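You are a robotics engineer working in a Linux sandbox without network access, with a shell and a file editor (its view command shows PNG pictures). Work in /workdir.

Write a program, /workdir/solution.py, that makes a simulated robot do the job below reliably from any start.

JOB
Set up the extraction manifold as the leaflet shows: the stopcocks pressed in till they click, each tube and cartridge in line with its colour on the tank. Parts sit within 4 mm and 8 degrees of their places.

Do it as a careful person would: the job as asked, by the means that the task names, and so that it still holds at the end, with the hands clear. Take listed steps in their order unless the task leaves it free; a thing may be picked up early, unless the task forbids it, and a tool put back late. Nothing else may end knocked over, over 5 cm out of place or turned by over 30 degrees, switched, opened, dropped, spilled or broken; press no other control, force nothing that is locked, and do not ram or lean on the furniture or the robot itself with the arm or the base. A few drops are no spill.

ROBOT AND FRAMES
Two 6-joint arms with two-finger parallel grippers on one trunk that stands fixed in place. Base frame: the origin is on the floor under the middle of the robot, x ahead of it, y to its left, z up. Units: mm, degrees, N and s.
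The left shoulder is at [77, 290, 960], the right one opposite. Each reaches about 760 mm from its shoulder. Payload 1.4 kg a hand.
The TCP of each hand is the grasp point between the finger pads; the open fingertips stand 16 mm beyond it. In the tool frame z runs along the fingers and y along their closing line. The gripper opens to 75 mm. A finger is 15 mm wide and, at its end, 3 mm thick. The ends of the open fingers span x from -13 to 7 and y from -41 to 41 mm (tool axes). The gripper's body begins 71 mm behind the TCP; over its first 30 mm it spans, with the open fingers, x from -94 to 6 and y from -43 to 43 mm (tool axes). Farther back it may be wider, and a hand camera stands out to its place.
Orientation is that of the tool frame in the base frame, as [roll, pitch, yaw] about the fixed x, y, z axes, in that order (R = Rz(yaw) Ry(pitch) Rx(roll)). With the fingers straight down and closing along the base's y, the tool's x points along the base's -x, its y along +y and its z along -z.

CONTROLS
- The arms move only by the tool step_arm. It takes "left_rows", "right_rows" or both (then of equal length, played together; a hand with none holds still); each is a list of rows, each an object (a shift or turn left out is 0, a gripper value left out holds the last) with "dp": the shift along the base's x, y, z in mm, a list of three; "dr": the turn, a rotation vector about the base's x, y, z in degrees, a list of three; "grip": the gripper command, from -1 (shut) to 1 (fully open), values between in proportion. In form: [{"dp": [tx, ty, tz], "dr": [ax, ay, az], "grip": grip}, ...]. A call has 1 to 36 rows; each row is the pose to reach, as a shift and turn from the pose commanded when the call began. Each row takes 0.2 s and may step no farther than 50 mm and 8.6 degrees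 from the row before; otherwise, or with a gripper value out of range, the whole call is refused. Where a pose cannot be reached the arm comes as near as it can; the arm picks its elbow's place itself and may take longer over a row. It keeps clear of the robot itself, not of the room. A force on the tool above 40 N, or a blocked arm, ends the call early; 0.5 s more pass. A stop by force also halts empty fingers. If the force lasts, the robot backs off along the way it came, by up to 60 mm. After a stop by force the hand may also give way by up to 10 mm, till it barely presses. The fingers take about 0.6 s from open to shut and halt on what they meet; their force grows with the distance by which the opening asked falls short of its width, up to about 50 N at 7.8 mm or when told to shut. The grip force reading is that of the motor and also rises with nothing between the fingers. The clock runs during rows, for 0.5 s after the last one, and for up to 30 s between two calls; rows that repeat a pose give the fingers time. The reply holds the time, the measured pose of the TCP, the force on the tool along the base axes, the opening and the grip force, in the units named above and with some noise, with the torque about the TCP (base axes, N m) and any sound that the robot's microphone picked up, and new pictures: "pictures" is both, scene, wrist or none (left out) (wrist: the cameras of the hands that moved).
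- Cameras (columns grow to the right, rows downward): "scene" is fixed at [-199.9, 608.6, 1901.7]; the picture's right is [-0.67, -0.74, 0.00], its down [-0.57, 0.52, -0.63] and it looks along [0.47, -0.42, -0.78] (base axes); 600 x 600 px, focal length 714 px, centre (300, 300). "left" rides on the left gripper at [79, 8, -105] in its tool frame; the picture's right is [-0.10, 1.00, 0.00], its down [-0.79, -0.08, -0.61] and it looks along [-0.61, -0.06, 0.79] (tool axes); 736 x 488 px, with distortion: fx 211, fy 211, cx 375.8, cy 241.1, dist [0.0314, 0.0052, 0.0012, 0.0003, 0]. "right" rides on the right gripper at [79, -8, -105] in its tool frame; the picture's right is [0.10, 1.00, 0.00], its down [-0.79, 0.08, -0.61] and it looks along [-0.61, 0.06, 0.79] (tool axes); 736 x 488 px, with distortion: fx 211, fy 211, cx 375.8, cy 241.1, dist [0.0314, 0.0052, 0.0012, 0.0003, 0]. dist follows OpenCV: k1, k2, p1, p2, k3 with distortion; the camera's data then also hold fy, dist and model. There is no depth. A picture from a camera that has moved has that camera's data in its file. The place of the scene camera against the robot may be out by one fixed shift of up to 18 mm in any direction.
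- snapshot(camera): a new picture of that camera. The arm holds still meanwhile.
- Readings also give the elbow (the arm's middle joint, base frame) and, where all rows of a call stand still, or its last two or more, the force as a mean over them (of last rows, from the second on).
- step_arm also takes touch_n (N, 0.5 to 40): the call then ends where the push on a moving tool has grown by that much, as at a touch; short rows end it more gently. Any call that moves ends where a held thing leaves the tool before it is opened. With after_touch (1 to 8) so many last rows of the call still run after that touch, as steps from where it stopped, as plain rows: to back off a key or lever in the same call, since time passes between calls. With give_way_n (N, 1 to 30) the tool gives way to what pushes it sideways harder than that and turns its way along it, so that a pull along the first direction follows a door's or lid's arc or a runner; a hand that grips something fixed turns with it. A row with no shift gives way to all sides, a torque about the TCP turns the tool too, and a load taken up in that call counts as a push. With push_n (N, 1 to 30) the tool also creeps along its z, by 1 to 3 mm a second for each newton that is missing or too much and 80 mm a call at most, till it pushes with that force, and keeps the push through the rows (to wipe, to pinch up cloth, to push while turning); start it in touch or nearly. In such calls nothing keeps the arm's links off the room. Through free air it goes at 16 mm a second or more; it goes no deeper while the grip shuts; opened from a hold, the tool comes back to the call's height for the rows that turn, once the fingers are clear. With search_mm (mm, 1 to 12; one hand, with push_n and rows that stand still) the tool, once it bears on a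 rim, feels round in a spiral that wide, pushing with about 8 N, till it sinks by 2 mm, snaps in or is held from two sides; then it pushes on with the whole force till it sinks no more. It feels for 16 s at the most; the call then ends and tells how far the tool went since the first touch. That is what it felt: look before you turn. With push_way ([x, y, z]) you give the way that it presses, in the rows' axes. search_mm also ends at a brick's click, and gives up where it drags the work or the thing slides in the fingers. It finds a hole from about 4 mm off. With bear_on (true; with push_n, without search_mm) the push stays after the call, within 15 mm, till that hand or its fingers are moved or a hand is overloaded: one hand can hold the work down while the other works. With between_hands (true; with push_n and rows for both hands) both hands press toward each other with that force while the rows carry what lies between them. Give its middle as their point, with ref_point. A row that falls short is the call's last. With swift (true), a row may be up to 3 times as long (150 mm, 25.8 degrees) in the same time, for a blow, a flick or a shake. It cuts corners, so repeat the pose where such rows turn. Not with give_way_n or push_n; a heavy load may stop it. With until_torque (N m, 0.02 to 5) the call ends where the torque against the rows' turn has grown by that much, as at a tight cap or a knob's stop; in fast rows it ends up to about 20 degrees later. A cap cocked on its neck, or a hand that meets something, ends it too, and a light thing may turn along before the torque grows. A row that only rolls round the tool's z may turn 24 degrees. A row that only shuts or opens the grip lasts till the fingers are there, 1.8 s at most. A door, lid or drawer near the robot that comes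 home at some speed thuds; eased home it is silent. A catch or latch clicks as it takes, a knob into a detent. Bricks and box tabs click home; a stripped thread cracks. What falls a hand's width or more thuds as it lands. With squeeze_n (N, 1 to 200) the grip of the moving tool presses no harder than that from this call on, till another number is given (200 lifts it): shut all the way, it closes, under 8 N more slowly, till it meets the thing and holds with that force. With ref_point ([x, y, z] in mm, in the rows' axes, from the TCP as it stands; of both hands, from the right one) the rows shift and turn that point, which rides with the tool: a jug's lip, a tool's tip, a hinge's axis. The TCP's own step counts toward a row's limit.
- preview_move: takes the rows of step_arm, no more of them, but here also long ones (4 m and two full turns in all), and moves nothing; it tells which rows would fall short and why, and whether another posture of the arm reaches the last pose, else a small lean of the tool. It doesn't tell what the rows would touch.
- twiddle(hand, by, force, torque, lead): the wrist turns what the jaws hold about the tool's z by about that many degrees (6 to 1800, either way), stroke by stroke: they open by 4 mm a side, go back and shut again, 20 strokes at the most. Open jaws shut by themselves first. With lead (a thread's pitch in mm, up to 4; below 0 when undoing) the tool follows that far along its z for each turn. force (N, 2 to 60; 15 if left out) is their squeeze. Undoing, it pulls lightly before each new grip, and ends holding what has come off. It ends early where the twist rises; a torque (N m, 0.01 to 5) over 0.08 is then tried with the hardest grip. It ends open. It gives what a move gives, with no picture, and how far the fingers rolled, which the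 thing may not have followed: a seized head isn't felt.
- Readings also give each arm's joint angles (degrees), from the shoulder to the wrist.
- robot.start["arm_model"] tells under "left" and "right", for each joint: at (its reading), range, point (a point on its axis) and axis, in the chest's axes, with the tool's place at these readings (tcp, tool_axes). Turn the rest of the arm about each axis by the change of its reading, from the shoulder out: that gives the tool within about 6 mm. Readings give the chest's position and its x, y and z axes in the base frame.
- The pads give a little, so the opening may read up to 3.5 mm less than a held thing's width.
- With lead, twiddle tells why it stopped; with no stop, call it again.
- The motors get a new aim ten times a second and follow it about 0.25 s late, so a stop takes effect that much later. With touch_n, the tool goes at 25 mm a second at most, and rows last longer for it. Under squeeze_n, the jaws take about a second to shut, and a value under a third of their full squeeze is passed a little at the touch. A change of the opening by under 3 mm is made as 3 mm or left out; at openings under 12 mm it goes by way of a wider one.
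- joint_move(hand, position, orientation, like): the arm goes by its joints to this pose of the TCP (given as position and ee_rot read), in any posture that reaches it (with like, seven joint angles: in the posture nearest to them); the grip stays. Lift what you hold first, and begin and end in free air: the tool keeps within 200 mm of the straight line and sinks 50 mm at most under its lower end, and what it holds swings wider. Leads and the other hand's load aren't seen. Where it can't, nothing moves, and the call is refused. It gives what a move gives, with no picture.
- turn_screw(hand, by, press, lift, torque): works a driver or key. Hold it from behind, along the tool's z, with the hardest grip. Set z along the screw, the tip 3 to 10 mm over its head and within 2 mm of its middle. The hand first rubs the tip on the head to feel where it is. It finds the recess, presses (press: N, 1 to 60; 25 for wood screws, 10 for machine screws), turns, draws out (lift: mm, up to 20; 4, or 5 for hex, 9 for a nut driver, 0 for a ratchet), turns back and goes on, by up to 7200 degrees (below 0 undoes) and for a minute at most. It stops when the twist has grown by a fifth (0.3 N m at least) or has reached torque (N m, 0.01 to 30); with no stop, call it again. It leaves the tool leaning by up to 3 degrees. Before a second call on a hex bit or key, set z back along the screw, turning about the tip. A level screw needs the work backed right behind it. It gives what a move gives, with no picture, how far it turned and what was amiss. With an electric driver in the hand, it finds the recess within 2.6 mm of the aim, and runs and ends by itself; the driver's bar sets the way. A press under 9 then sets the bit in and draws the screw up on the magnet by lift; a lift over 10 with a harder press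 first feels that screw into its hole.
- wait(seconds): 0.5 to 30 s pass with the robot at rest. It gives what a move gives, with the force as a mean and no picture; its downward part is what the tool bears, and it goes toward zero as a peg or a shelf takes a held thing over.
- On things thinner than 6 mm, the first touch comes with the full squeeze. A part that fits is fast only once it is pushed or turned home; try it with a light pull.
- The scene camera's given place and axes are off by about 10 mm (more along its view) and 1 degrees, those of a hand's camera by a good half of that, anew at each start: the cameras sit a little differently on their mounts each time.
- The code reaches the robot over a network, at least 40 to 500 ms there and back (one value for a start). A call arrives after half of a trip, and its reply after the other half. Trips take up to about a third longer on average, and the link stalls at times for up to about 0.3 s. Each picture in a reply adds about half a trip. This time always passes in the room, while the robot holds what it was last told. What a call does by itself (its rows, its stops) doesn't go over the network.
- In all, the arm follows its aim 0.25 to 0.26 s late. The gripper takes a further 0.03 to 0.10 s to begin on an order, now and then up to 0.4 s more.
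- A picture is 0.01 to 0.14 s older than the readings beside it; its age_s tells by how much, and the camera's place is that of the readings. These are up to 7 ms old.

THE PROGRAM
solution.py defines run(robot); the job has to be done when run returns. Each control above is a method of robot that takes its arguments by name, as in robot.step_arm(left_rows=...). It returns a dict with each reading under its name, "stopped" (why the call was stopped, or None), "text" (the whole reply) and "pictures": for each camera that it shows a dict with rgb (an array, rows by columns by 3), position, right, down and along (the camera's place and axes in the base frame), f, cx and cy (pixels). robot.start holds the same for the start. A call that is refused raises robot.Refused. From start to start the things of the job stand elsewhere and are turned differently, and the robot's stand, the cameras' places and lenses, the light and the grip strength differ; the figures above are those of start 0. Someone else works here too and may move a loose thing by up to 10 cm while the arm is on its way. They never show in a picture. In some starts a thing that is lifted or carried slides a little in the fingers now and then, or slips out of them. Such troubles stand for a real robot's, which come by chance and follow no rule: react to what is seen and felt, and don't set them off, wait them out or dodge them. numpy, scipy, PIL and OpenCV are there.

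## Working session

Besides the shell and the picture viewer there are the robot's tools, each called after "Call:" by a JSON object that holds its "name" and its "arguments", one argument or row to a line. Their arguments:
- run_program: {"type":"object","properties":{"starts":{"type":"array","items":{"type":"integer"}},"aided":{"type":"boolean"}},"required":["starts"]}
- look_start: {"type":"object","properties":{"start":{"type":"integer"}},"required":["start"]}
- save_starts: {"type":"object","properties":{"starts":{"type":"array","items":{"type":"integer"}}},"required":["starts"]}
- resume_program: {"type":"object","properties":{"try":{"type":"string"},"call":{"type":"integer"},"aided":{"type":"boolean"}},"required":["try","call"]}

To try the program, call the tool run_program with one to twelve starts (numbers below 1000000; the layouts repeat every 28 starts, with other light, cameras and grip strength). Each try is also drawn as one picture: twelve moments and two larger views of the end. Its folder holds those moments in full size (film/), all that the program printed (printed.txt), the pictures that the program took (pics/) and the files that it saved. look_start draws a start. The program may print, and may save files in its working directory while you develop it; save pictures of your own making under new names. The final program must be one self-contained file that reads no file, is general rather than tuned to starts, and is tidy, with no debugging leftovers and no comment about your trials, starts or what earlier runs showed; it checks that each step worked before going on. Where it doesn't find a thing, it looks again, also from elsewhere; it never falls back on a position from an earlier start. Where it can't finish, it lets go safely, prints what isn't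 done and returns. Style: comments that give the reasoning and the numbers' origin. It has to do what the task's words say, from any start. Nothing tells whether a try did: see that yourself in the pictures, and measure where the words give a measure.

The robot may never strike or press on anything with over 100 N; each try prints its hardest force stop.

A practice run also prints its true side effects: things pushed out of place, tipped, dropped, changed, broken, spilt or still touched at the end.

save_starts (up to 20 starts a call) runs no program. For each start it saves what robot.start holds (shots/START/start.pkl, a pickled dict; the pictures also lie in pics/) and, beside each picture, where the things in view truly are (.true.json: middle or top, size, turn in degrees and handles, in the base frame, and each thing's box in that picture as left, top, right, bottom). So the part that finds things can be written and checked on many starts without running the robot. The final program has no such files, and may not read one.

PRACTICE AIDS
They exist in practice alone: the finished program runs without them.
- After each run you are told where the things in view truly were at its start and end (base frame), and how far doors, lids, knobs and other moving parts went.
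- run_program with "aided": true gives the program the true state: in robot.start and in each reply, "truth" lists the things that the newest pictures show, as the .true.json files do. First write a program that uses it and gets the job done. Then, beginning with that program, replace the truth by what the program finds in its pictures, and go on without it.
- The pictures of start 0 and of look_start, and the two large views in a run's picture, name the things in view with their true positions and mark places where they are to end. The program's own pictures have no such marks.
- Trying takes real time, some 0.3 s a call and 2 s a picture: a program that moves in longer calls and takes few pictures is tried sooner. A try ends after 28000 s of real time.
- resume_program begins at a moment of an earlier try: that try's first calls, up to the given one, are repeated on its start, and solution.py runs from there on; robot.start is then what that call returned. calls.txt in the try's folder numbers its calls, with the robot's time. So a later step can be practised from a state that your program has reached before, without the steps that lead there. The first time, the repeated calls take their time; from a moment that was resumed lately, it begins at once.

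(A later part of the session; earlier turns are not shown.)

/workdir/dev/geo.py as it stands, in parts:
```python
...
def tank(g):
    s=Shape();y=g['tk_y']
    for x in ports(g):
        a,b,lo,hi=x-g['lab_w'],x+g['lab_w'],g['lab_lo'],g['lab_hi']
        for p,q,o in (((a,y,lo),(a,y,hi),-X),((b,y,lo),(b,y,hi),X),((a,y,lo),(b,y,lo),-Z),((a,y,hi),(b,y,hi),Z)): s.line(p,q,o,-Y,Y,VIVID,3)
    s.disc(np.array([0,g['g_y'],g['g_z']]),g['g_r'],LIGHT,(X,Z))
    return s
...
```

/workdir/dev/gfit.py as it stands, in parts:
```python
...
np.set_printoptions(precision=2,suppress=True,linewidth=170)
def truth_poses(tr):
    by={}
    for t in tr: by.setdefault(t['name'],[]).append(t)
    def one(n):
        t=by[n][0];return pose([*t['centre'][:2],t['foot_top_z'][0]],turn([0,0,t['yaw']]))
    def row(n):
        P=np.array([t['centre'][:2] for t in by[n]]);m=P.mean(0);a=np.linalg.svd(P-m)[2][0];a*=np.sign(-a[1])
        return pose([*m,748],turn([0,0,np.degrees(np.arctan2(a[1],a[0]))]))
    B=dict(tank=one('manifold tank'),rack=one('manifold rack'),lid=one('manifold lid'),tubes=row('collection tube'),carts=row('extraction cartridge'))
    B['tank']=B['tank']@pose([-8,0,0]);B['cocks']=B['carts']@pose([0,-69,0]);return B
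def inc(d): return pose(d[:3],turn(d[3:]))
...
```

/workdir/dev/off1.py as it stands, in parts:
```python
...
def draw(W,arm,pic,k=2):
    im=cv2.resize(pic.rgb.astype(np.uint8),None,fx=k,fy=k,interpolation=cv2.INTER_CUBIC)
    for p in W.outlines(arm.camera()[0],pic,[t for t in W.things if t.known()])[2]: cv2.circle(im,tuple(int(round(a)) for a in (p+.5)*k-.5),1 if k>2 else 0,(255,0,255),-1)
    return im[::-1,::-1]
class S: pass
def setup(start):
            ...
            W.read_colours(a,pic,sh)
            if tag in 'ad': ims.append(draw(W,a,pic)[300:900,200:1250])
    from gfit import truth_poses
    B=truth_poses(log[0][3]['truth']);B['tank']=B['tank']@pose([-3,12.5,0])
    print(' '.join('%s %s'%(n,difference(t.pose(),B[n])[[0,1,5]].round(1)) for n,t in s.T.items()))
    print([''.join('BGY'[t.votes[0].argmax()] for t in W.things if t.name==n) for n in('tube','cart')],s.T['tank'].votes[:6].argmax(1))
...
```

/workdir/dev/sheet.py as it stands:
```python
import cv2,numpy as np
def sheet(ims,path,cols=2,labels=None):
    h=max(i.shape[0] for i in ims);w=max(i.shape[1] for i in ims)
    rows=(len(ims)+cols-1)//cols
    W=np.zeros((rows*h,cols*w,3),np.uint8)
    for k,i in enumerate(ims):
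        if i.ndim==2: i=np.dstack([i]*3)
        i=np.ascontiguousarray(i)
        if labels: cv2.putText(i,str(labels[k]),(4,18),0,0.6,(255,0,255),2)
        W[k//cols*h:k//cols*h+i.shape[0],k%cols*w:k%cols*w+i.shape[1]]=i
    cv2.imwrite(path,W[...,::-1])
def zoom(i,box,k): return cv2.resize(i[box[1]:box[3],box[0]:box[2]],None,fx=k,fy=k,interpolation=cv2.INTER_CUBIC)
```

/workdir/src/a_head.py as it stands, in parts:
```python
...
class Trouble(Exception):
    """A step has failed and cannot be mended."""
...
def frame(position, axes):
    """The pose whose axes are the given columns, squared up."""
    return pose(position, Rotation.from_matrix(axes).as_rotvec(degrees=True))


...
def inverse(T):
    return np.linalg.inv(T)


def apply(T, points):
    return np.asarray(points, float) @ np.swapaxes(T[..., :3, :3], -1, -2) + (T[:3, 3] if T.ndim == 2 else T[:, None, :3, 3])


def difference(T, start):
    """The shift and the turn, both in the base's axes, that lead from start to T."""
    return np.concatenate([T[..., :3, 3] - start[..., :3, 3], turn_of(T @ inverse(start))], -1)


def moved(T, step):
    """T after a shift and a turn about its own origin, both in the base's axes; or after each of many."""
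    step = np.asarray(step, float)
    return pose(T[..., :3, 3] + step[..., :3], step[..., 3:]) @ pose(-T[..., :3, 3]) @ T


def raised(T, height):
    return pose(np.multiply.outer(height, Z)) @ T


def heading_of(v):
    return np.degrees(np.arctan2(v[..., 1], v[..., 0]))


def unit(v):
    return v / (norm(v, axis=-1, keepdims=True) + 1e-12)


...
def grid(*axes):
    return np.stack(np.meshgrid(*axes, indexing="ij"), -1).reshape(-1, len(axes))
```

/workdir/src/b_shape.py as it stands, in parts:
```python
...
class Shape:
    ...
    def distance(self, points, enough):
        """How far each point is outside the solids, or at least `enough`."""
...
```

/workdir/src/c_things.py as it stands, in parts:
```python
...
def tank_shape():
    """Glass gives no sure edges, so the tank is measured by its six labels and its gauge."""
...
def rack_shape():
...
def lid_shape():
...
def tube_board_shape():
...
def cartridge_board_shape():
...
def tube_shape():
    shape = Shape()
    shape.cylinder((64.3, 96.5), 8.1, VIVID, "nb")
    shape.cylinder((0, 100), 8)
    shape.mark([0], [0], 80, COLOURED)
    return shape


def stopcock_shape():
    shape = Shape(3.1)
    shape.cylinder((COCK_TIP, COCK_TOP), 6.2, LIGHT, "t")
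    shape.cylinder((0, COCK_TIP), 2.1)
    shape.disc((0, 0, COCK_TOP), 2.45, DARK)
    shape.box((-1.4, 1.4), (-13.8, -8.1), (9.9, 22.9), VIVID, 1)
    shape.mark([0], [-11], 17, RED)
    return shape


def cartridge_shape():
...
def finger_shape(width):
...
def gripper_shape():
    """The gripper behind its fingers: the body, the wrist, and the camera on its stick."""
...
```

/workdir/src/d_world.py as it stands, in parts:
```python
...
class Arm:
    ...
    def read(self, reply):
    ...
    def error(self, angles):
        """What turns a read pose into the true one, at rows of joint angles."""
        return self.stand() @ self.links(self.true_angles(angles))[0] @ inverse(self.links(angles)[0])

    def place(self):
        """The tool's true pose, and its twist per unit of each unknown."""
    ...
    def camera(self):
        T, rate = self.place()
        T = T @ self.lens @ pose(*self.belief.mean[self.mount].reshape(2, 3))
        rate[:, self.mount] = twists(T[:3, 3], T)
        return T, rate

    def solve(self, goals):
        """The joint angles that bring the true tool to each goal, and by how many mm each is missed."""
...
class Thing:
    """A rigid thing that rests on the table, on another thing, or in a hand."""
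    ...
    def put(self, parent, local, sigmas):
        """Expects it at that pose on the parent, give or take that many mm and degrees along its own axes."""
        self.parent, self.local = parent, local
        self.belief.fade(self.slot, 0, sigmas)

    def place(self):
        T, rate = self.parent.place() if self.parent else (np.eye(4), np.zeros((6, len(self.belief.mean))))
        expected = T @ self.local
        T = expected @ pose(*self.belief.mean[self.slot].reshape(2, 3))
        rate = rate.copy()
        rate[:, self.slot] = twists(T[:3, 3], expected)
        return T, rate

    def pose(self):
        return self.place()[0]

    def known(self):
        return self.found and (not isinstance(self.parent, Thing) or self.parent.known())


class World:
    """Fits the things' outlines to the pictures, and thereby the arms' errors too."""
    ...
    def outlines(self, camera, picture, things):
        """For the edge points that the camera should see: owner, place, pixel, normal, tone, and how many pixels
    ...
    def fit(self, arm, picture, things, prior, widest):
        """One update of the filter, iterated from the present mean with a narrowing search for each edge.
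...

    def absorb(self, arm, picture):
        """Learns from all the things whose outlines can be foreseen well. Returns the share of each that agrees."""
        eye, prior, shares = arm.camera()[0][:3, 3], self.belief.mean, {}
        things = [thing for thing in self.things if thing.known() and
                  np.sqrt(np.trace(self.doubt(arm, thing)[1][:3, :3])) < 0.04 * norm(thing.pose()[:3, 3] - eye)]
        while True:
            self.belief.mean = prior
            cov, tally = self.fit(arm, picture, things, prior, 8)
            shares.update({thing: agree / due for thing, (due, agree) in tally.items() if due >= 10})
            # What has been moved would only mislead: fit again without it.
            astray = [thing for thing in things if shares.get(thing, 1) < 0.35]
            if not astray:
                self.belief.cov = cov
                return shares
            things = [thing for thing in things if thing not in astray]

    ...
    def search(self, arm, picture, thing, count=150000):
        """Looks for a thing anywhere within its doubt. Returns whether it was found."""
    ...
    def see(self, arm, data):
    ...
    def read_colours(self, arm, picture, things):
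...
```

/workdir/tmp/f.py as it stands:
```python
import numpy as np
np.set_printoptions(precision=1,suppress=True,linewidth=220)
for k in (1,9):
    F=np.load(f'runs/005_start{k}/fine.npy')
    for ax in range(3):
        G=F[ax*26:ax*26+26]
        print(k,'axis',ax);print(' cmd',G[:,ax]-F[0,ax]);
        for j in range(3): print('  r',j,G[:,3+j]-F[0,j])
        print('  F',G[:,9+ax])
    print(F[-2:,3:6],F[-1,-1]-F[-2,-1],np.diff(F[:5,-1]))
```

```bash
cd /workdir && python - <<'E'
s=open('dev/off1.py').read()
s=s.replace("""    from gfit import truth_poses
    B=truth_poses(log[0][3]['truth']);B['tank']=B['tank']@pose([-3,12.5,0])
""","""    B=truth_poses(log[0][3]['truth'])
""")
s=s.replace("class S: pass","""def truth_poses(tr):
    by={}
    for t in tr: by.setdefault(t['name'],[]).append(t)
    def one(n):
        t=by[n][0];return pose([*t['centre'][:2],t['foot_top_z'][0]],[0,0,t['yaw']])
    def row(n):
        P=np.array([t['centre'][:2] for t in by[n]]);m=P.mean(0);a=np.linalg.svd(P-m)[2][0];a*=np.sign(-a[1])
        return pose([*m,740],[0,0,np.degrees(np.arctan2(a[1],a[0]))])
    return dict(tank=one('manifold tank')@pose([-11,12.5,0]),rack=one('manifold rack'),lid=one('manifold lid'),tubes=row('collection tube'),carts=row('extraction cartridge'))
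class S: pass""")
s=s.replace("if tag in 'ad': ims.append(draw(W,a,pic)[300:900,200:1250])","if tag in 'e' and h=='right': ims.append(draw(W,a,pic)[100:900,200:1250])")
open('dev/off1.py','w').write(s)
E
export OMP_NUM_THREADS=1 OPENBLAS_NUM_THREADS=1; (python dev/off1.py runs/005_start{1,4,9,10,11,14} > tmp/o1.txt 2>&1 &  python dev/off1.py runs/005_start{19,21,24,25,27,18} > tmp/o2.txt 2>&1; wait); cat tmp/o1.txt tmp/o2.txt | cut -c1-170 | sed 's/fingers 1.00//; s/True //g'
```

```text
left [(70, 70)] right [(70, 70)] a l 3.3s  |  tubes [0.79, 0.79, 0.79] lid [0.4, 0.86, 0.18] tank [0.91, 0.4, 0.34]
a r 4.4s  |  carts [0.45, 0.77, 0.42] rack [0.84, 0.52, 0.51] tank [0.9, 0.89]
e r 0.7s fingers 0.45 tubes 0.62 lid 1.00 tank 1.00 tube 0.68 | 
tubes [-1.2  4.9  0.5] lid [-1.6  3.9  0.6] carts [2.3 5.3 0.4] rack [ 3.1  5.6 -0.2] tank [ 1.3  5.3 -0.1]
['GBYGBY', 'GYBGYB'] [0 0 1 1 2 2]
left [(70, 70)] right [(70, 70)] a l 5.6s fingers 0.99 |  tubes [0.76, 0.76, 0.75] lid [0.91, 0.37, 0.38] tank [0.82, 0.83, 0.66]
a r 5.3s fingers 0.99 |  carts [0.72, 0.72, 0.56] rack [0.86, 0.47, 0.52] tank [0.92]
d r 0.4s  carts 0.92 rack 0.96 tank 1.00 cart 0.72 cock 0.47 | 
e r 0.7s fingers 0.30 tubes 0.58 lid 0.86 tube 0.59 | 
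tubes [ 10.1 -13.1  -1.4] lid [ 10.2 -10.2  -1.5] carts [ -5.3 -11.6  -1.3] rack [ -3.8 -14.4  -1.4] tank [  3.3 -11.4  -1.3]
['GBYGBY', 'GYBGYB'] [0 0 1 1 2 2]
left [(70, 70)] right [(70, 29)] a l 3.5s fingers 0.97 |  tubes [0.79, 0.79, 0.79] lid [0.39, 0.88, 0.34] tank [0.93, 0.93, 0.74]
a r 4.0s fingers 0.41 |  carts [0.76, 0.76, 0.53] rack [0.83, 0.55, 0.53] tank [0.59, 0.6]
b r 0.7s fingers 0.41 carts 0.97 rack 0.80 cart 0.80 cock 0.51 | 
c r 0.3s fingers 0.40 lid 1.00 carts 1.00 rack 0.90 tank 0.72 | 
d r 0.3s fingers 0.39 carts 1.00 rack 0.92 | 
e r 0.7s fingers 0.17 tubes 1.00 lid 1.00 tank 0.94 tube 0.47 | 
tubes [ 6.7 -1.2 -0.2] lid [ 7.3 -0.4 -0.1] carts [ 4.1  0.3 -0.3] rack [ 4.8 -0.6 -0.2] tank [ 6.3 -0.8  0.4]
['GBYGBY', 'GYBGBB'] [0 0 1 1 2 2]
left [(70, 70)] right [(70, 70)] a l 3.8s  |  tubes [0.74, 0.74, 0.74] lid [0.92, 0.29, 0.38] tank [0.89, 0.88, 0.74]
a r 4.4s fingers 0.99 |  carts [0.73, 0.53, 0.53] rack [0.86, 0.6, 0.84] tank [0.91, 0.91]
tubes [-11.  -1.   0.] lid [-11.4  -0.6  -0.2] carts [-11.7  -0.4  -0.1] rack [-12.   -1.   -0.4] tank [-11.4  -1.1   0. ]
['GBYGBY', 'GYBGYB'] [0 0 1 1 2 2]
left [(70, 70)] right [(70, 70)] a l 5.0s  |  tubes [0.77, 0.77, 0.77] lid [0.8, 0.08, 0.08] tank [0.92, 0.19, 0.75]
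a r 4.4s  |  carts [0.72, 0.72, 0.53] rack [0.79, 0.48, 0.48] tank [0.85]
e r 0.3s fingers 0.45 tank 0.96 tube 0.42 | 
tubes [ 8.2 -3.6 -0.4] lid [ 8.5 -2.8 -0.7] carts [ 3.5 -2.8 -0.7] rack [ 4.4 -3.6 -1. ] tank [ 7.1 -3.5 -0.3]
['GBYGBY', 'GYBGYB'] [0 0 1 1 2 2]
left [(70, 70)] right [(70, 70)] a l 3.4s  |  tubes [0.74, 0.74, 0.73] lid [0.92, 0.41, 0.39] tank [0.92, 0.92, 0.72]
a r 4.2s  |  carts [0.72, 0.53, 0.71] rack [0.9, 0.59, 0.88] tank [0.62, 0.63]
b l 0.4s  tubes 0.91 lid 0.86 tank 0.94 tube 0.83 cart 0.43 cock 0.47 | 
e r 0.6s fingers 0.21 tubes 0.50 lid 0.88 tank 0.96 tube 0.46 | 
tubes [-4.3 -0.   0.4] lid [-4.9 -0.1  0.2] carts [-1.9 -0.7 -0. ] rack [-1.7 -1.3 -0.1] tank [-1.7 -0.2  0.7]
['GBYGBY', 'GYBGYB'] [0 0 1 1 2 2]
left [(70, 70)] right [(70, 70)] a l 5.6s  |  tubes [0.75, 0.75, 0.75] lid [0.87, 0.25, 0.23] tank [0.92, 0.92, 0.82]
a r 5.5s  |  carts [0.74, 0.74, 0.74] rack [0.81, 0.52, 0.5] tank [0.91]
e r 0.3s fingers 0.43 tubes 0.55 lid 1.00 tank 0.58 tube 0.68 | 
tubes [-6.8  1.1  0.4] lid [-6.5  0.5  0.7] carts [-3.7  1.   0.1] rack [-3.5  1.3 -0.2] tank [-5.2  1.2  0.4]
['GBYGBY', 'GYBGYB'] [0 0 1 1 2 2]
left [(70, 70)] right [(70, 70)] a l 3.3s  |  tubes [0.77, 0.77, 0.78] lid [0.91, 0.91, 0.38] tank [0.71, 0.74, 0.7]
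a r 4.5s  |  carts [0.75, 0.75, 0.55] rack [0.87, 0.62, 0.52] tank [0.93]
tubes [-10.2   5.5   0.6] lid [-10.4   4.3   0.6] carts [-5.1  5.3  0.4] rack [-4.9  5.4  0.3] tank [-7.5  4.9  0.8]
['GBYGBY', 'GYBGYB'] [0 0 1 1 2 2]
left [(70, 70)] right [(70, 70)] a l 4.9s  |  tubes [0.77, 0.77, 0.77] lid [0.94, 0.93, 0.43] tank [0.93, 0.77, 0.51]
a r 5.6s  |  carts [0.71, 0.71, 0.56] rack [0.87, 0.57, 0.63] tank [0.74]
e r 0.5s fingers 0.38 tubes 0.64 lid 0.71 tank 0.65 tube 0.68 | 
tubes [-4.6 -2.1  0.2] lid [-5.  -2.7  0.3] carts [-3.4 -2.4  0.2] rack [-2.5 -2.3 -0.3] tank [-3.2 -2.5  0.1]
['GBYGBY', 'GYBGYB'] [0 0 1 1 2 2]
left [(70, 70)] right [(70, 70)] a l 4.9s  |  tubes [0.76, 0.76, 0.76] lid [0.91, 0.3, 0.4] tank [0.9, 0.81, 0.29]
a r 6.0s  |  carts [0.7, 0.7, 0.5] rack [0.88, 0.88, 0.57] tank [0.86, 0.86]
e r 0.6s fingers 0.96 tubes 0.47 lid 0.85 tank 0.92 tube 0.27 | 
tubes [-9.  -7.5 -0.4] lid [-8.4 -6.4 -0.2] carts [-14.7  -6.5  -0.7] rack [-14.6  -7.4  -0.1] tank [-11.2  -6.5  -0.6]
['GBYGBY', 'GYBGYB'] [0 0 1 1 2 2]
left [(70, 70)] right [(70, 70)] a l 4.6s fingers 0.97 |  tubes [0.68, 0.68, 0.55] lid [0.84, 0.07, 0.03] tank [0.86, 0.86, 0.75]
a r 4.5s fingers 0.99 |  carts [0.65, 0.65, 0.51] rack [0.84, 0.49, 0.4] tank [0.88, 0.88]
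b l 0.5s  tubes 0.82 lid 1.00 tank 0.89 tube 0.82 cart 0.54 cock 0.47 | 
c l 0.4s  tubes 0.70 lid 0.85 tank 0.93 tube 0.44 | 
e r 0.6s fingers 0.28 tubes 0.67 tank 0.94 tube 0.26 | 
tubes [ 6.  -6.9 -0.6] lid [ 6.3 -4.4 -0.7] carts [-5.  -4.1 -1. ] rack [-5.1 -6.5 -0.8] tank [ 1.8 -7.6 -1.3]
['GBYGBY', 'GYBGBB'] [0 0 1 1 2 2]
left [(70, 69)] right [(70, 69)] a l 3.3s  |  tubes [0.76, 0.76, 0.76] lid [0.83, 0.42, 0.08] tank [0.91, 0.38, 0.27]
a r 4.0s  |  carts [0.71, 0.71, 0.55] rack [0.81, 0.47, 0.53] tank [0.89, 0.89]
b r 0.4s fingers 0.99 carts 0.68 rack 0.91 tank 0.91 cart 0.55 cock 0.49 | 
e r 0.5s fingers 0.11 tubes 0.46 lid 1.00 tank 1.00 tube 0.26 | 
tubes [  6.5 -12.1  -1.2] lid [ 6.8 -9.  -1.1] carts [-8.5 -9.5 -1.4] rack [ -7.8 -12.   -1.2] tank [ -0.6 -12.3  -1.7]
['GBYGBY', 'GYBGYB'] [0 0 1 1 2 2]
```

View /workdir/tmp/s0.png

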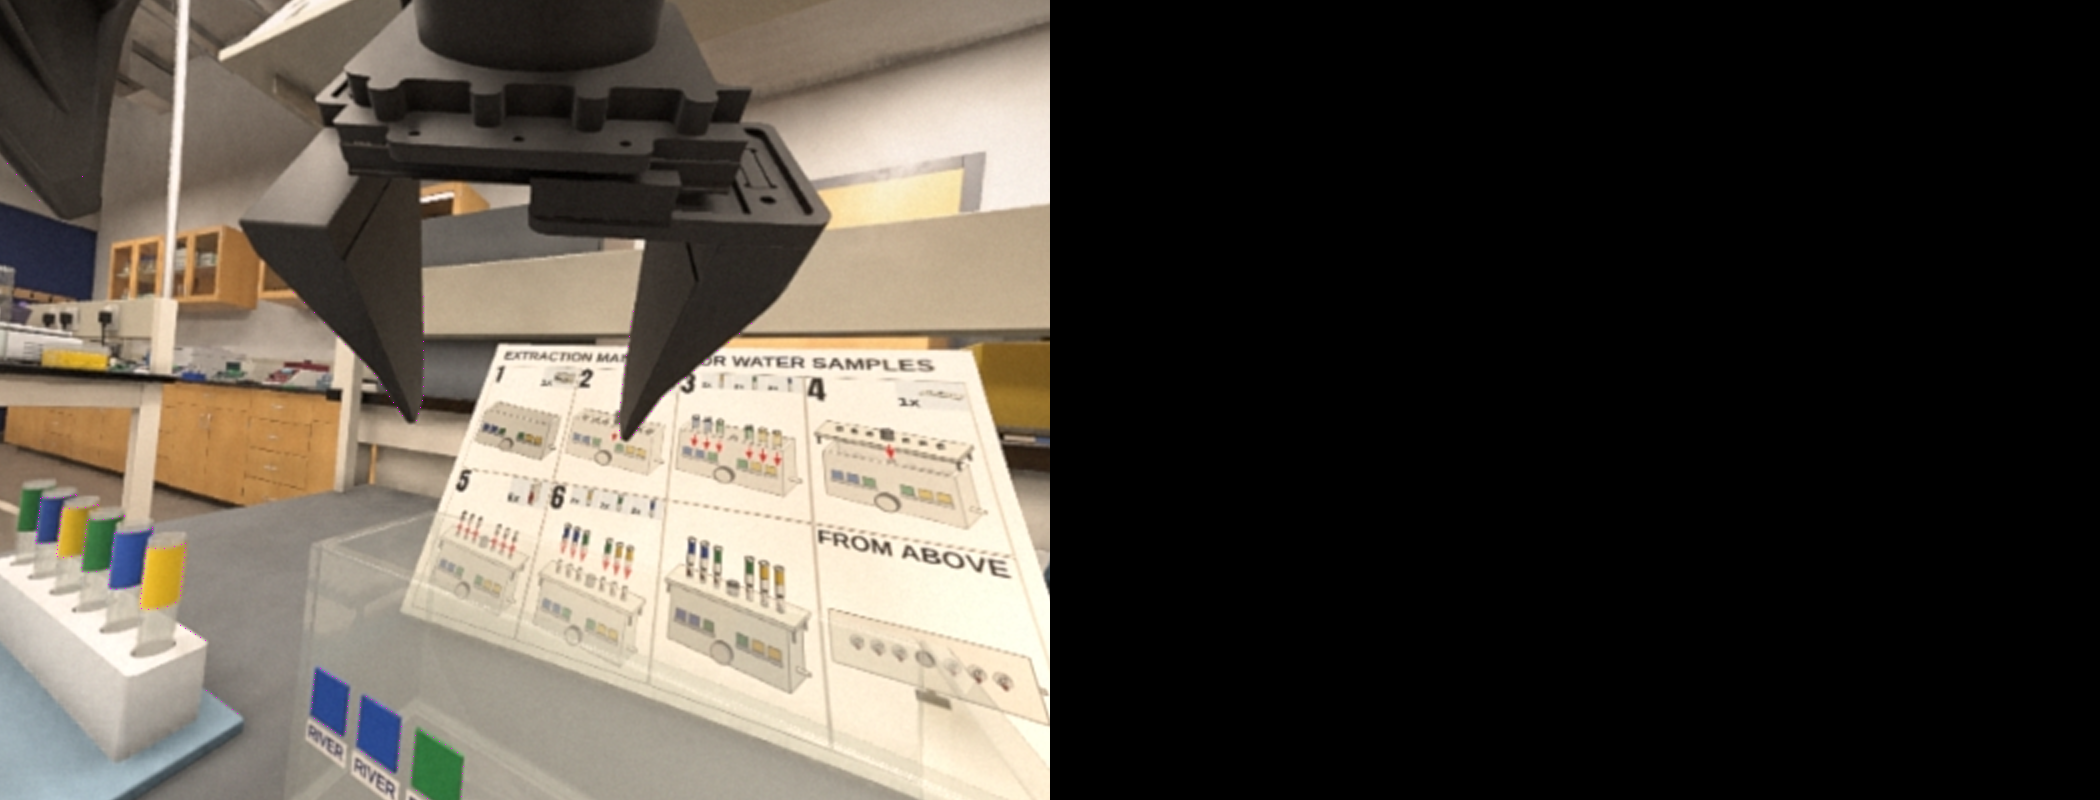

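```bash
cd /workdir && cat > src/e_hand.py <<'E'
# ---------------------------------------------------------------- moving the hands

def hand_pose(position, heading, tilt):
    """The tool with its fingers leaning from straight down by tilt toward heading, and closing level."""
    return pose(position, np.multiply.outer(heading, Z)) @ pose(degrees=np.multiply.outer(180 - np.array(tilt), Y))


def between(start, end, spacing):
    """Poses along the straight way from start to end, at most that many mm, or a quarter as many degrees, apart."""
    step = difference(end, start)
    count = int(max(norm(step[:3]), 4 * norm(step[3:])) / spacing) + 1
    return moved(start, np.outer(np.arange(1, count + 1) / count, step))


class Hand(Arm):
    """An arm that moves its true tool, as the filter knows it, and keeps off the things that are known."""

    def __init__(self, robot, world, name):
        super().__init__(world.belief, name, robot.start)
        self.robot, self.world = robot, world
        self.side = 1 if name == "left" else -1
        self.other = self.held = None
        self.fingers = Thing(world, "fingers", finger_shape(self.width))
        self.gripper = Thing(world, "gripper", gripper_shape())
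        for part in (self.fingers, self.gripper):
            part.parent, part.found = self, True
        self.finger_skin, self.gripper_skin = finger_shape(0.02).skin(4), self.gripper.shape.skin(14)

    def pose(self):
        return self.place()[0]

    def send(self, steps, width=None, **options):
        grip = {} if width is None else {"grip": float(np.clip(2 * width / OPEN - 1, -1, 1))}
        rows = [{"dp": step[:3].tolist(), "dr": step[3:].tolist(), **grip} for step in np.array(steps, float)]
        reply = self.robot.step_arm(**{self.name + "_rows": rows}, **options)
        for hand in (self, self.other):
            hand.read(reply)
        self.fingers.shape = finger_shape(self.width)
        return reply

    def grip(self, width, **options):
        return self.send(np.zeros((2, 6)), width, **options)

    def steps_to(self, goals):
        """The rows that lead to these true poses. They count from the reading, so the arm's present sag is kept."""
        readings = inverse(self.error(self.solve(goals)[0])) @ moved(goals, -self.belief.mean[self.rest])
        return difference(readings, self.reading)

    def go(self, goal, pace=25, **options):
        """Straight to a pose, at that many mm a row."""
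        while True:
            way = between(self.pose(), goal, pace)
            reply = self.send(self.steps_to(way[:36]), **options)
            if reply["stopped"] or len(way) <= 36:
                return reply

    def settle(self, goal, within, point=(0, 0, 0), tries=10):
        """Brings a point of the tool over its place in the goal. The joints stick and slip by about 1 mm, so
        this repeats small moves till one of them ends near enough."""
        for _ in range(tries):
            here = self.pose()
            miss = apply(goal, point) - apply(here, point)
            step = difference(goal, here)
            if norm(miss[:2]) < within and abs(miss[2]) < 1 + within and norm(step[3:]) < 0.4 + within / 2:
                return True
            if self.send(0.8 * self.steps_to(between(here, goal, 10)))["stopped"]:
                break
        return False

    def skin(self, width):
        apart = np.sign(self.finger_skin[:, 1:2]) * width / 2 * Y
        return np.vstack([self.finger_skin + apart, self.gripper_skin])

    def clearance(self, poses, points, enough, ignore=()):
        """For each pose of the tool, how near these points of it come to anything else."""
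        places = apply(poses, points).reshape(-1, 3)
        nearest = np.minimum(places[:, 2] - TABLE, enough)
        for thing in self.world.things:
            if thing.known() and thing.parent is not self and thing not in ignore:
                T = thing.pose()
                corners = apply(T, np.vstack([hull.points for hull, _, _ in thing.shape.solids]))
                near = ((places > corners.min(0) - enough) & (places < corners.max(0) + enough)).all(1)
                nearest[near] = np.minimum(nearest[near], thing.shape.distance(apply(inverse(T), places[near]), enough))
        return nearest.reshape(len(poses), -1).min(1)

    def reaches(self, poses):
        """Which poses are in reach with 12 mm to spare outward, for what the model of the arm may be out."""
        outward = unit((poses[:, :3, 3] - self.points[0]) * (1, 1, 0))
        return self.solve(pose(12 * outward) @ poses)[1] < 1

    def travel(self, goal, width=None):
        """Up, across and down, on the lowest level at which hand and load pass everything by 15 mm."""
        here = self.pose()
        points = self.skin(max(self.width, width or 0))
        if self.held:
            points = np.vstack([points, apply(inverse(here) @ self.held.pose(), self.held.shape.skin(12))])
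        for level in max(here[2, 3], goal[2, 3]) + np.arange(0, 250, 12):
            up, over = raised(here, level - here[2, 3]), raised(goal, level - goal[2, 3])
            if self.clearance(between(up, over, 20), points, 15).min() >= 15:
                break
        else:
            raise Trouble(f"the {self.name} hand finds no free way")
        for leg, grip in ((up, None), (over, width), (goal, None)):
            if norm(difference(leg, self.pose())) > 5 or grip:
                if self.go(leg, width=grip)["stopped"]:
                    raise Trouble(f"the {self.name} hand met something on its way")

    def picture(self):
        return self.world.see(self, self.robot.snapshot(camera=self.name)["pictures"][self.name])

    def look(self):
        """Takes a picture and learns from it. Returns it, with the share of each thing's outline that it bears out."""
        picture = self.picture()
        shares = self.world.absorb(self, picture, skip=self.other.fingers)
        self.world.read_colours(self, picture, shares)
        return picture, shares

    def calibrate(self):
        """Finds the camera's true mount from the outline of the open fingers."""
        picture, prior, results = self.picture(), self.belief.mean, []
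        for shift in grid((0, -6, 6), (0, -6, 6)):
            self.belief.mean = prior.copy()
            self.belief.mean[self.mount][:2] += shift
            cov, tally = self.world.fit(self, picture, [self.fingers], prior, 10)
            due, agree = tally[self.fingers]
            if agree > 0.85 * due:
                self.belief.cov = cov
                return True
        self.belief.mean = prior
        return False


E
python - <<'E'
s=open('/workdir/src/d_world.py').read()
s=s.replace("def absorb(self, arm, picture):","def absorb(self, arm, picture, skip):")
s=s.replace("if thing.known() and\n","if thing.known() and thing is not skip and\n")
open('/workdir/src/d_world.py','w').write(s)
E
cat > src/f_job.py <<'E'
# ---------------------------------------------------------------- the job

class Part(Thing):
    """A thing to be put in. It is gripped on an upright round piece of it."""

    def __init__(self, world, name, shape, mass, girth, height, depth, entry, keyed):
        super().__init__(world, name, shape, mass)
        self.girth = girth      # the diameter of the gripped piece
        self.height = height    # where the tool's axis crosses the part's
        self.depth = depth      # how far beyond the TCP that is
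        self.entry = entry      # how far above its seat the part first meets what takes it
        self.keyed = keyed      # whether its turn about its own axis matters

    def grasp(self, heading, tilt):
        """The tool in the part's frame."""
        return hand_pose(self.height * Z, heading, tilt) @ pose(-self.depth * Z)

    def colour(self):
        return self.votes[0].argmax()


class Job:
    def __init__(self, robot):
        world = self.world = World()
        self.left, self.right = self.hands = [Hand(robot, world, name) for name in ("left", "right")]
        self.left.other, self.right.other = self.right, self.left
        self.tank = Thing(world, "tank", tank_shape())
        self.tube_board = Thing(world, "tube board", tube_board_shape())
        self.cartridge_board = Thing(world, "cartridge board", cartridge_board_shape())
        self.rack = Part(world, "rack", rack_shape(), 0.15, 13.8, 100, 3, TANK_RIM - TANK_FLOOR, True)
        self.lid = Part(world, "lid", lid_shape(), 0.25, 23.8, 55, 0, LID_UNDERSIDE, True)
        self.tubes = [Part(world, "tube", tube_shape(), 0, 16, 93, 5, RACK_TOP - RACK_FLOOR, False) for _ in SLOTS]
        self.stopcocks = [Part(world, "stopcock", stopcock_shape(), 0, 12.4, 26, 4, COCK_TIP, True) for _ in SLOTS]
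        self.cartridges = [Part(world, "cartridge", cartridge_shape(), 0, 15.6, 50, 7, CARTRIDGE_TIP, False) for _ in SLOTS]
        for parts, board, y, z in ((self.tubes, self.tube_board, 0, 0), (self.cartridges, self.cartridge_board, 0, 0),
                                   (self.stopcocks, self.cartridge_board, COCK_ROW, COCK_FOOT)):
            for part, x in zip(parts, SLOTS):
                part.put(board, pose((x, y, MAT + z)), [0.3, 0.3, 0.2, 0.3, 0.3, 2 if part.keyed else 0.02])
                part.found = True

    # ------------------------------------------------------------ finding

    def survey(self):
        """Each hand looks over its side of the table and the middle, from several places, till all is found."""
        for hand, things in ((self.right, (self.cartridge_board, self.rack, self.tank)),
                             (self.left, (self.tube_board, self.lid, self.tank))):
            for thing, y, z in zip(things, (300, 300, 0), (0, MAT, 0)):
                if not thing.found:
                    thing.put(None, pose((510, hand.side * y, TABLE + z), -90 * Z), [80, 80, 0.2, 0.05, 0.05, 20])
            calibrated, seen = False, set()
            views = [((430, 300, 960), 0, 25), ((440, 400, 920), 15, 15), ((430, 130, 940), -30, 30), ((500, 260, 930), 15, 40),
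                     ((400, 250, 1020), 0, 15), ((400, 150, 1020), 0, 30), ((400, 420, 1000), 0, 30), ((520, 330, 1000), 0, 25)]
            for count, (position, heading, tilt) in enumerate(views):
                if count >= 4 and len(seen) == len(things):
                    break
                hand.travel(hand_pose(np.multiply(position, (1, hand.side, 1)), -hand.side * -heading, tilt), OPEN)
                calibrated = calibrated or hand.calibrate()
                if calibrated:
                    picture, shares = hand.look()
                    seen |= {thing for thing in things if thing not in seen and
                             (shares.get(thing, 0) > 0.6 or self.world.search(hand, picture, thing))}
            if len(seen) < len(things):
                raise Trouble("not found: " + ", ".join(thing.name for thing in things if thing not in seen))
            self.park(hand)

    def park(self, hand):
        hand.travel(hand_pose((400, 330 * hand.side, 1000), 0, 30))

    # ------------------------------------------------------------ planning

    def plan(self, hand, part, seat, ignore=()):
        """Chooses the grasp and the part's turn at its seat: in reach at both ends and clear of all around."""
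        headings, tilts = np.arange(20, 161, 10.0), np.arange(25, 76, 5.0)
        choices = grid(tilts, headings)
        grasps = part.grasp(choices[:, 1], choices[:, 0])
        costs = []
        for T, lift in ((part.pose(), seat[2, 3] + part.entry + 25 - part.pose()[2, 3]), (seat, part.entry + 25)):
            poses = T @ grasps
            reached = hand.reaches(poses) & hand.reaches(raised(poses, lift))
            room = np.zeros(len(poses))
            room[reached] = hand.clearance(poses[reached], hand.skin(part.girth + 6), 8, [part])
            # Square to its own reach the arm is stiffest and has the most room in its wrist.
            askew = heading_of(poses[:, :3, 2]) - heading_of(poses[:, :3, 3] - hand.points[0])
            cost = 0.3 * (8 - room) ** 2 + (askew / 30) ** 2 + choices[:, 0] / 20
            costs.append(np.where(reached, cost, np.inf).reshape(len(tilts), -1))
        spin = headings - headings[:, None]
        total = costs[0][:, :, None] + costs[1][:, None] + np.where(part.keyed & (spin != 0), np.inf, 0)
        tilt, at_pick, at_seat = np.unravel_index(total.argmin(), total.shape)
        if np.isinf(total.min()):
            raise Trouble(f"the {part.name} or its place is out of reach")
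        self.note("plan", part.name, tilts[tilt], headings[at_pick], headings[at_seat], costs[0][tilt, at_pick], costs[1][tilt, at_seat])
        return part.grasp(headings[at_pick], tilts[tilt]), spin[at_pick, at_seat]

    def note(self, *words):
        pass

    # ------------------------------------------------------------ picking

    def pick(self, hand, part, grasp):
        opening = part.girth + 14
        hand.travel(raised(part.pose() @ grasp, 35), opening)
        hand.look()
        hand.settle(raised(part.pose() @ grasp, 30), 1.5)
        hand.go(part.pose() @ grasp, 8, touch_n=10)
        hand.look()
        hand.settle(part.pose() @ grasp, 0.6)
        hand.grip(0)
        local = inverse(hand.pose()) @ part.pose()
        self.note("gripped", hand.width, difference(local, inverse(grasp)))
        part.put(hand, local, [0.8, 0.8, 1, 1.5, 1.5, 2 if part.keyed else 0.02])
        hand.held, hand.load = part, part.mass
        hand.look()
        hand.go(raised(hand.pose(), 45), 6)
        hand.look()

    def watch(self, hand, place, distance):
        """Brings the idle hand's camera to where it sees a place from the side."""
        hand.travel(hand_pose(place + (-10, hand.side * distance, 70), -25 * hand.side, 48))

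    def holding(self, hand, T):
        """The tool's pose that puts its load at T."""
        return T @ inverse(hand.held.pose()) @ hand.pose()

    def line_up(self, hand, seat, height, within):
        part = hand.held
        for _ in range(4):
            goal = self.holding(hand, raised(seat(), height))
            hand.settle(goal, within, (inverse(hand.pose()) @ part.pose())[:3, 3])
            hand.other.look()
            hand.look()
            miss = difference(part.pose(), raised(seat(), height))
            self.note("lined up", miss)
            if norm(miss[:2]) < 1.5 * within and norm(miss[3:]) < 1 + within:
                return

    def lower(self, hand, seat, heights):
        for height in heights:
            reply = hand.go(self.holding(hand, raised(seat(), height)), 5, touch_n=8)
            self.note("lowered", height, difference(hand.held.pose(), seat()), hand.force, reply["stopped"])
            if reply["stopped"]:
                return

    def release(self, hand, base, local, sigmas):
        part = hand.held
        hand.grip(part.girth + 7)
        hand.held, hand.load = None, 0
        part.put(base, local, sigmas)
        hand.go(raised(hand.pose(), 40), 6)
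        hand.look()
        hand.other.look()
        self.note("released", difference(part.pose(), base.pose() @ local))

    def set_in(self, hand, part, base, local, sigmas):
        grasp, spin = self.plan(hand, part, base.pose() @ local)
        local = local @ pose(degrees=spin * Z)
        seat = lambda: base.pose() @ local
        self.pick(hand, part, grasp)
        self.watch(hand.other, np.r_[seat()[:2, 3], TABLE + TANK_RIM], 230)
        hand.travel(self.holding(hand, raised(seat(), part.entry + 15)))
        self.line_up(hand, seat, part.entry + 6, 0.6)
        self.lower(hand, seat, np.r_[np.arange(part.entry - 8, 5, -20), 4, -2])
        hand.look()
        hand.other.look()
        self.note("before release", difference(part.pose(), seat()))
        self.release(hand, base, local, sigmas)

    def assemble(self):
        self.survey()
        self.set_in(self.right, self.rack, self.tank, pose(TANK_FLOOR * Z), [2, 2, 1, 0.3, 0.3, 1])
        self.right.travel(raised(self.right.pose(), 60))
        free = list(self.tubes)
        for port in reversed(range(6)):
            tube = next(tube for tube in reversed(free) if tube.colour() == self.tank.votes[port].argmax())
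            free.remove(tube)
            self.set_in(self.left, tube, self.rack, pose((PORTS[port], 0, RACK_FLOOR)), [0.7, 0.7, 2, 1, 1, 0.02])
        self.set_in(self.left, self.lid, self.tank, pose((TANK_RIM - LID_UNDERSIDE) * Z), [2, 2, 2, 0.5, 0.5, 1])


def run(robot):
    try:
        Job(robot).assemble()
    except (Trouble, robot.Refused) as trouble:
        print("Not done:", trouble)
E
cat > dev/debug.py <<'E'


# ======== development hooks
import pickle, time, os, traceback
np.set_printoptions(precision=1, suppress=True, linewidth=200)
_LOG = open("log.txt", "w"); _N = [0]; _T0 = time.time()
def _p(*w):
    print(_N[0], *[np.round(x, 1) if isinstance(x, (float, np.floating)) else x for x in w], file=_LOG, flush=True)
Job.note = lambda self, *w: _p("*", *w)
class _Robot:
    def __init__(s, r): s.r = r; s.start = r.start; s.Refused = r.Refused; s.truth = None; s.calls = []
    def __getattr__(s, n):
        def call(**k):
            rep = getattr(s.r, n)(**k); _N[0] += 1
            if rep.get("truth"): s.truth = rep["truth"]
            extra = {a: b for a, b in rep.items() if not a.startswith(("left", "right", "chest")) and a not in ("text", "pictures", "truth", "time_s", "taken") and b}
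            if n != "snapshot":
                h = "left" if "left_rows" in k else "right"; rows = k.get(h + "_rows", [{"dp": [0], "dr": [0]}])
                _p("   ", n[:4], h[0], len(rows), np.array(rows[-1]["dp"]), np.array(rows[-1]["dr"]), {a: b for a, b in k.items() if "rows" not in a} or "", "->", rep[h + "_position"], "F", rep[h + "_force"], "w", rep[h + "_width"], rep[h + "_finger_force"], extra or "")
            s.calls.append((n, k, {a: b for a, b in rep.items() if a != "pictures"}))
            return rep
        return call
def _draw(W, arm, pic, k=2):
    im = cv2.resize(pic.rgb.astype(np.uint8), None, fx=k, fy=k, interpolation=cv2.INTER_CUBIC)
    for p in W.outlines(arm.camera()[0], pic, [t for t in W.things if t.known()])[2]:
        cv2.circle(im, tuple(int(round(a)) for a in (p + .5) * k - .5), 1, (255, 0, 255), -1)
    return im[::-1, ::-1, ::-1]
def _state(W):
    ix = lambda p: None if p is None else W.things.index(p) if isinstance(p, Thing) else p.name
    return dict(mean=W.belief.mean.copy(), cov=W.belief.cov.copy(), things=[(ix(t.parent), t.local, t.found, t.votes.copy()) for t in W.things],
                arms={t.parent.name: {k: getattr(t.parent, k, None) for k in ("reading", "angles", "width", "load", "grey", "lens")} for t in W.things if t.name == "fingers"})
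_look = Hand.look
def _look2(self, *a, **k):
    st = _state(self.world); before = self.pose(); held = self.other.held or self.held
    h0 = held and inverse(held.parent.pose()) @ held.pose()
    pic, shares = _look(self, *a, **k)
    by = {}
    for t, v in shares.items(): by.setdefault(t.name[:5] + ("B" if "board" in t.name else "") + ("*" if t is held else ""), []).append(v)
    _p("  look", self.name[0], "jump", difference(self.pose(), before), " ".join("%s %.2f" % (n, min(v)) for n, v in by.items()), ("held", difference(inverse(held.parent.pose()) @ held.pose(), h0)) if held else "")
    if DEBUG_PICS: cv2.imwrite("v%04d.jpg" % _N[0], _draw(self.world, self, pic), [cv2.IMWRITE_JPEG_QUALITY, 80])
    st["cov"] = st["cov"][np.triu_indices(len(st["cov"]))]; st["arm"] = self.name
    if DEBUG_STATE: pickle.dump(st, open("s%04d.pkl" % _N[0], "wb"))
    return pic, shares
Hand.look = _look2
_search = World.search
def _search2(self, arm, picture, thing, *a, **k):
    r = _search(self, arm, picture, thing, *a, **k); _p("  search", arm.name[0], thing.name, r, [float(v) for v in self.last_shares], thing.pose()[:3, 3]); return r
World.search = _search2
DEBUG_PICS = DEBUG_STATE = True
_run = run
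def run(robot):
    r = _Robot(robot)
    try: _run(r)
    except Exception: _p(traceback.format_exc()); print(traceback.format_exc()[-400:])
    finally:
        pickle.dump(({k: v for k, v in robot.start.items()}, r.calls), open("calls.pkl", "wb")); print("real %.0f" % (time.time() - _T0))
E
cat > mk.sh <<'E'
#!/bin/sh
cd /workdir; cat src/*.py > solution.py; for f in "$@"; do cat dev/$f.py >> solution.py; done; python -m py_compile solution.py && wc -l solution.py
E
chmod +x mk.sh; ./mk.sh debug
```

```text
1106 solution.py
```

Call:
{"name": "run_program", "arguments": {
  "starts": [1,4],
  "aided": true
}}

```text
start 1: the program ran to its end; ended at 440 s after 344 calls; force stops 0; side effects: none; picture: runs/006_start1/film.png
truly, at the start (base frame, mm): manifold tank middle [529.0, 29.0, 802.0], turned -89.0 degrees; manifold rack middle [554.0, -263.0, 803.0], turned -88.0 degrees; manifold lid middle [416.0, 339.0, 780.0], turned -83.0 degrees; collection tube middle [547.0, 295.0, 798.0], turned -83.0 degrees; collection tube middle [532.0, 414.0, 798.0], turned -83.0 degrees; collection tube middle [527.0, 454.0, 798.0], turned -83.0 degrees; collection tube middle [542.0, 335.0, 798.0], turned -83.0 degrees; collection tube middle [552.0, 255.0, 798.0], turned -83.0 degrees; collection tube middle [537.0, 374.0, 798.0], turned -83.0 degrees; extraction cartridge middle [444.0, -246.0, 785.0], turned -88.0 degrees; extraction cartridge middle [447.0, -366.0, 785.0], turned -88.0 degrees; extraction cartridge middle [445.0, -286.0, 785.0], turned -88.0 degrees; extraction cartridge middle [442.0, -166.0, 785.0], turned -88.0 degrees; extraction cartridge middle [443.0, -206.0, 785.0], turned -88.0 degrees; extraction cartridge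 middle [446.0, -326.0, 785.0], turned -88.0 degrees; stopcock middle [373.0, -168.0, 768.0], turned -88.0 degrees
truly, at the end (base frame, mm): manifold tank middle [529.0, 29.0, 802.0], turned -89.0 degrees; manifold rack middle [544.0, 40.0, 803.0], turned -89.0 degrees; manifold lid middle [542.0, 40.0, 869.0], turned -89.0 degrees; collection tube middle [543.0, 105.0, 804.0], turned -71.0 degrees; collection tube middle [543.0, 135.0, 804.0], turned -91.0 degrees; collection tube middle [544.0, 74.0, 804.0], turned -120.0 degrees; collection tube middle [545.0, 6.0, 804.0], turned -100.0 degrees; collection tube middle [545.0, -55.0, 804.0], turned -87.0 degrees; collection tube middle [545.0, -24.0, 804.0], turned -99.0 degrees; extraction cartridge middle [444.0, -246.0, 785.0], turned -88.0 degrees; extraction cartridge middle [447.0, -366.0, 785.0], turned -88.0 degrees; extraction cartridge middle [445.0, -286.0, 785.0], turned -88.0 degrees; extraction cartridge middle [442.0, -166.0, 785.0], turned -88.0 degrees; extraction cartridge middle [443.0, -206.0, 785.0], turned -88.0 degrees; extraction cartridge middle [446.0, -326.0, 785.0], turned -88.0 degrees; stopcock middle [373.0, -168.0, 768.0], turned -88.0 degrees
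real 567

start 4: the program ran to its end; ended at 434 s after 375 calls; force stops 0; side effects: none; picture: runs/006_start4/film.png
truly, at the start (base frame, mm): manifold tank middle [505.0, 6.0, 802.0], turned -81.0 degrees; manifold rack middle [615.0, -305.0, 803.0], turned -82.0 degrees; manifold lid middle [467.0, 332.0, 780.0], turned -96.0 degrees; collection tube middle [585.0, 259.0, 798.0], turned -96.0 degrees; collection tube middle [598.0, 378.0, 798.0], turned -96.0 degrees; collection tube middle [602.0, 418.0, 798.0], turned -96.0 degrees; collection tube middle [589.0, 299.0, 798.0], turned -96.0 degrees; collection tube middle [581.0, 219.0, 798.0], turned -96.0 degrees; collection tube middle [593.0, 338.0, 798.0], turned -96.0 degrees; extraction cartridge middle [504.0, -300.0, 785.0], turned -82.0 degrees; extraction cartridge middle [520.0, -419.0, 785.0], turned -82.0 degrees; extraction cartridge middle [509.0, -340.0, 785.0], turned -82.0 degrees; extraction cartridge middle [493.0, -221.0, 785.0], turned -82.0 degrees; extraction cartridge middle [498.0, -261.0, 785.0], turned -82.0 degrees; extraction cartridge middle [515.0, -380.0, 785.0], turned -82.0 degrees; stopcock middle [424.0, -231.0, 768.0], turned -82.0 degrees
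truly, at the end (base frame, mm): manifold tank middle [505.0, 6.0, 802.0], turned -81.0 degrees; manifold rack middle [515.0, 20.0, 803.0], turned -81.0 degrees; manifold lid middle [516.0, 18.0, 869.0], turned -81.0 degrees; collection tube middle [506.0, 83.0, 804.0], turned -153.0 degrees; collection tube middle [501.0, 113.0, 804.0], turned -90.0 degrees; collection tube middle [511.0, 53.0, 804.0], turned -121.0 degrees; collection tube middle [521.0, -14.0, 804.0], turned -112.0 degrees; collection tube middle [528.0, -74.0, 804.0], turned -129.0 degrees; collection tube middle [526.0, -43.0, 804.0], turned -152.0 degrees; extraction cartridge middle [504.0, -300.0, 785.0], turned -82.0 degrees; extraction cartridge middle [520.0, -419.0, 785.0], turned -82.0 degrees; extraction cartridge middle [509.0, -340.0, 785.0], turned -82.0 degrees; extraction cartridge middle [492.0, -221.0, 785.0], turned -82.0 degrees; extraction cartridge middle [498.0, -261.0, 785.0], turned -82.0 degrees; extraction cartridge middle [515.0, -380.0, 785.0], turned -82.0 degrees; stopcock middle [424.0, -231.0, 768.0], turned -82.0 degrees
real 586
```

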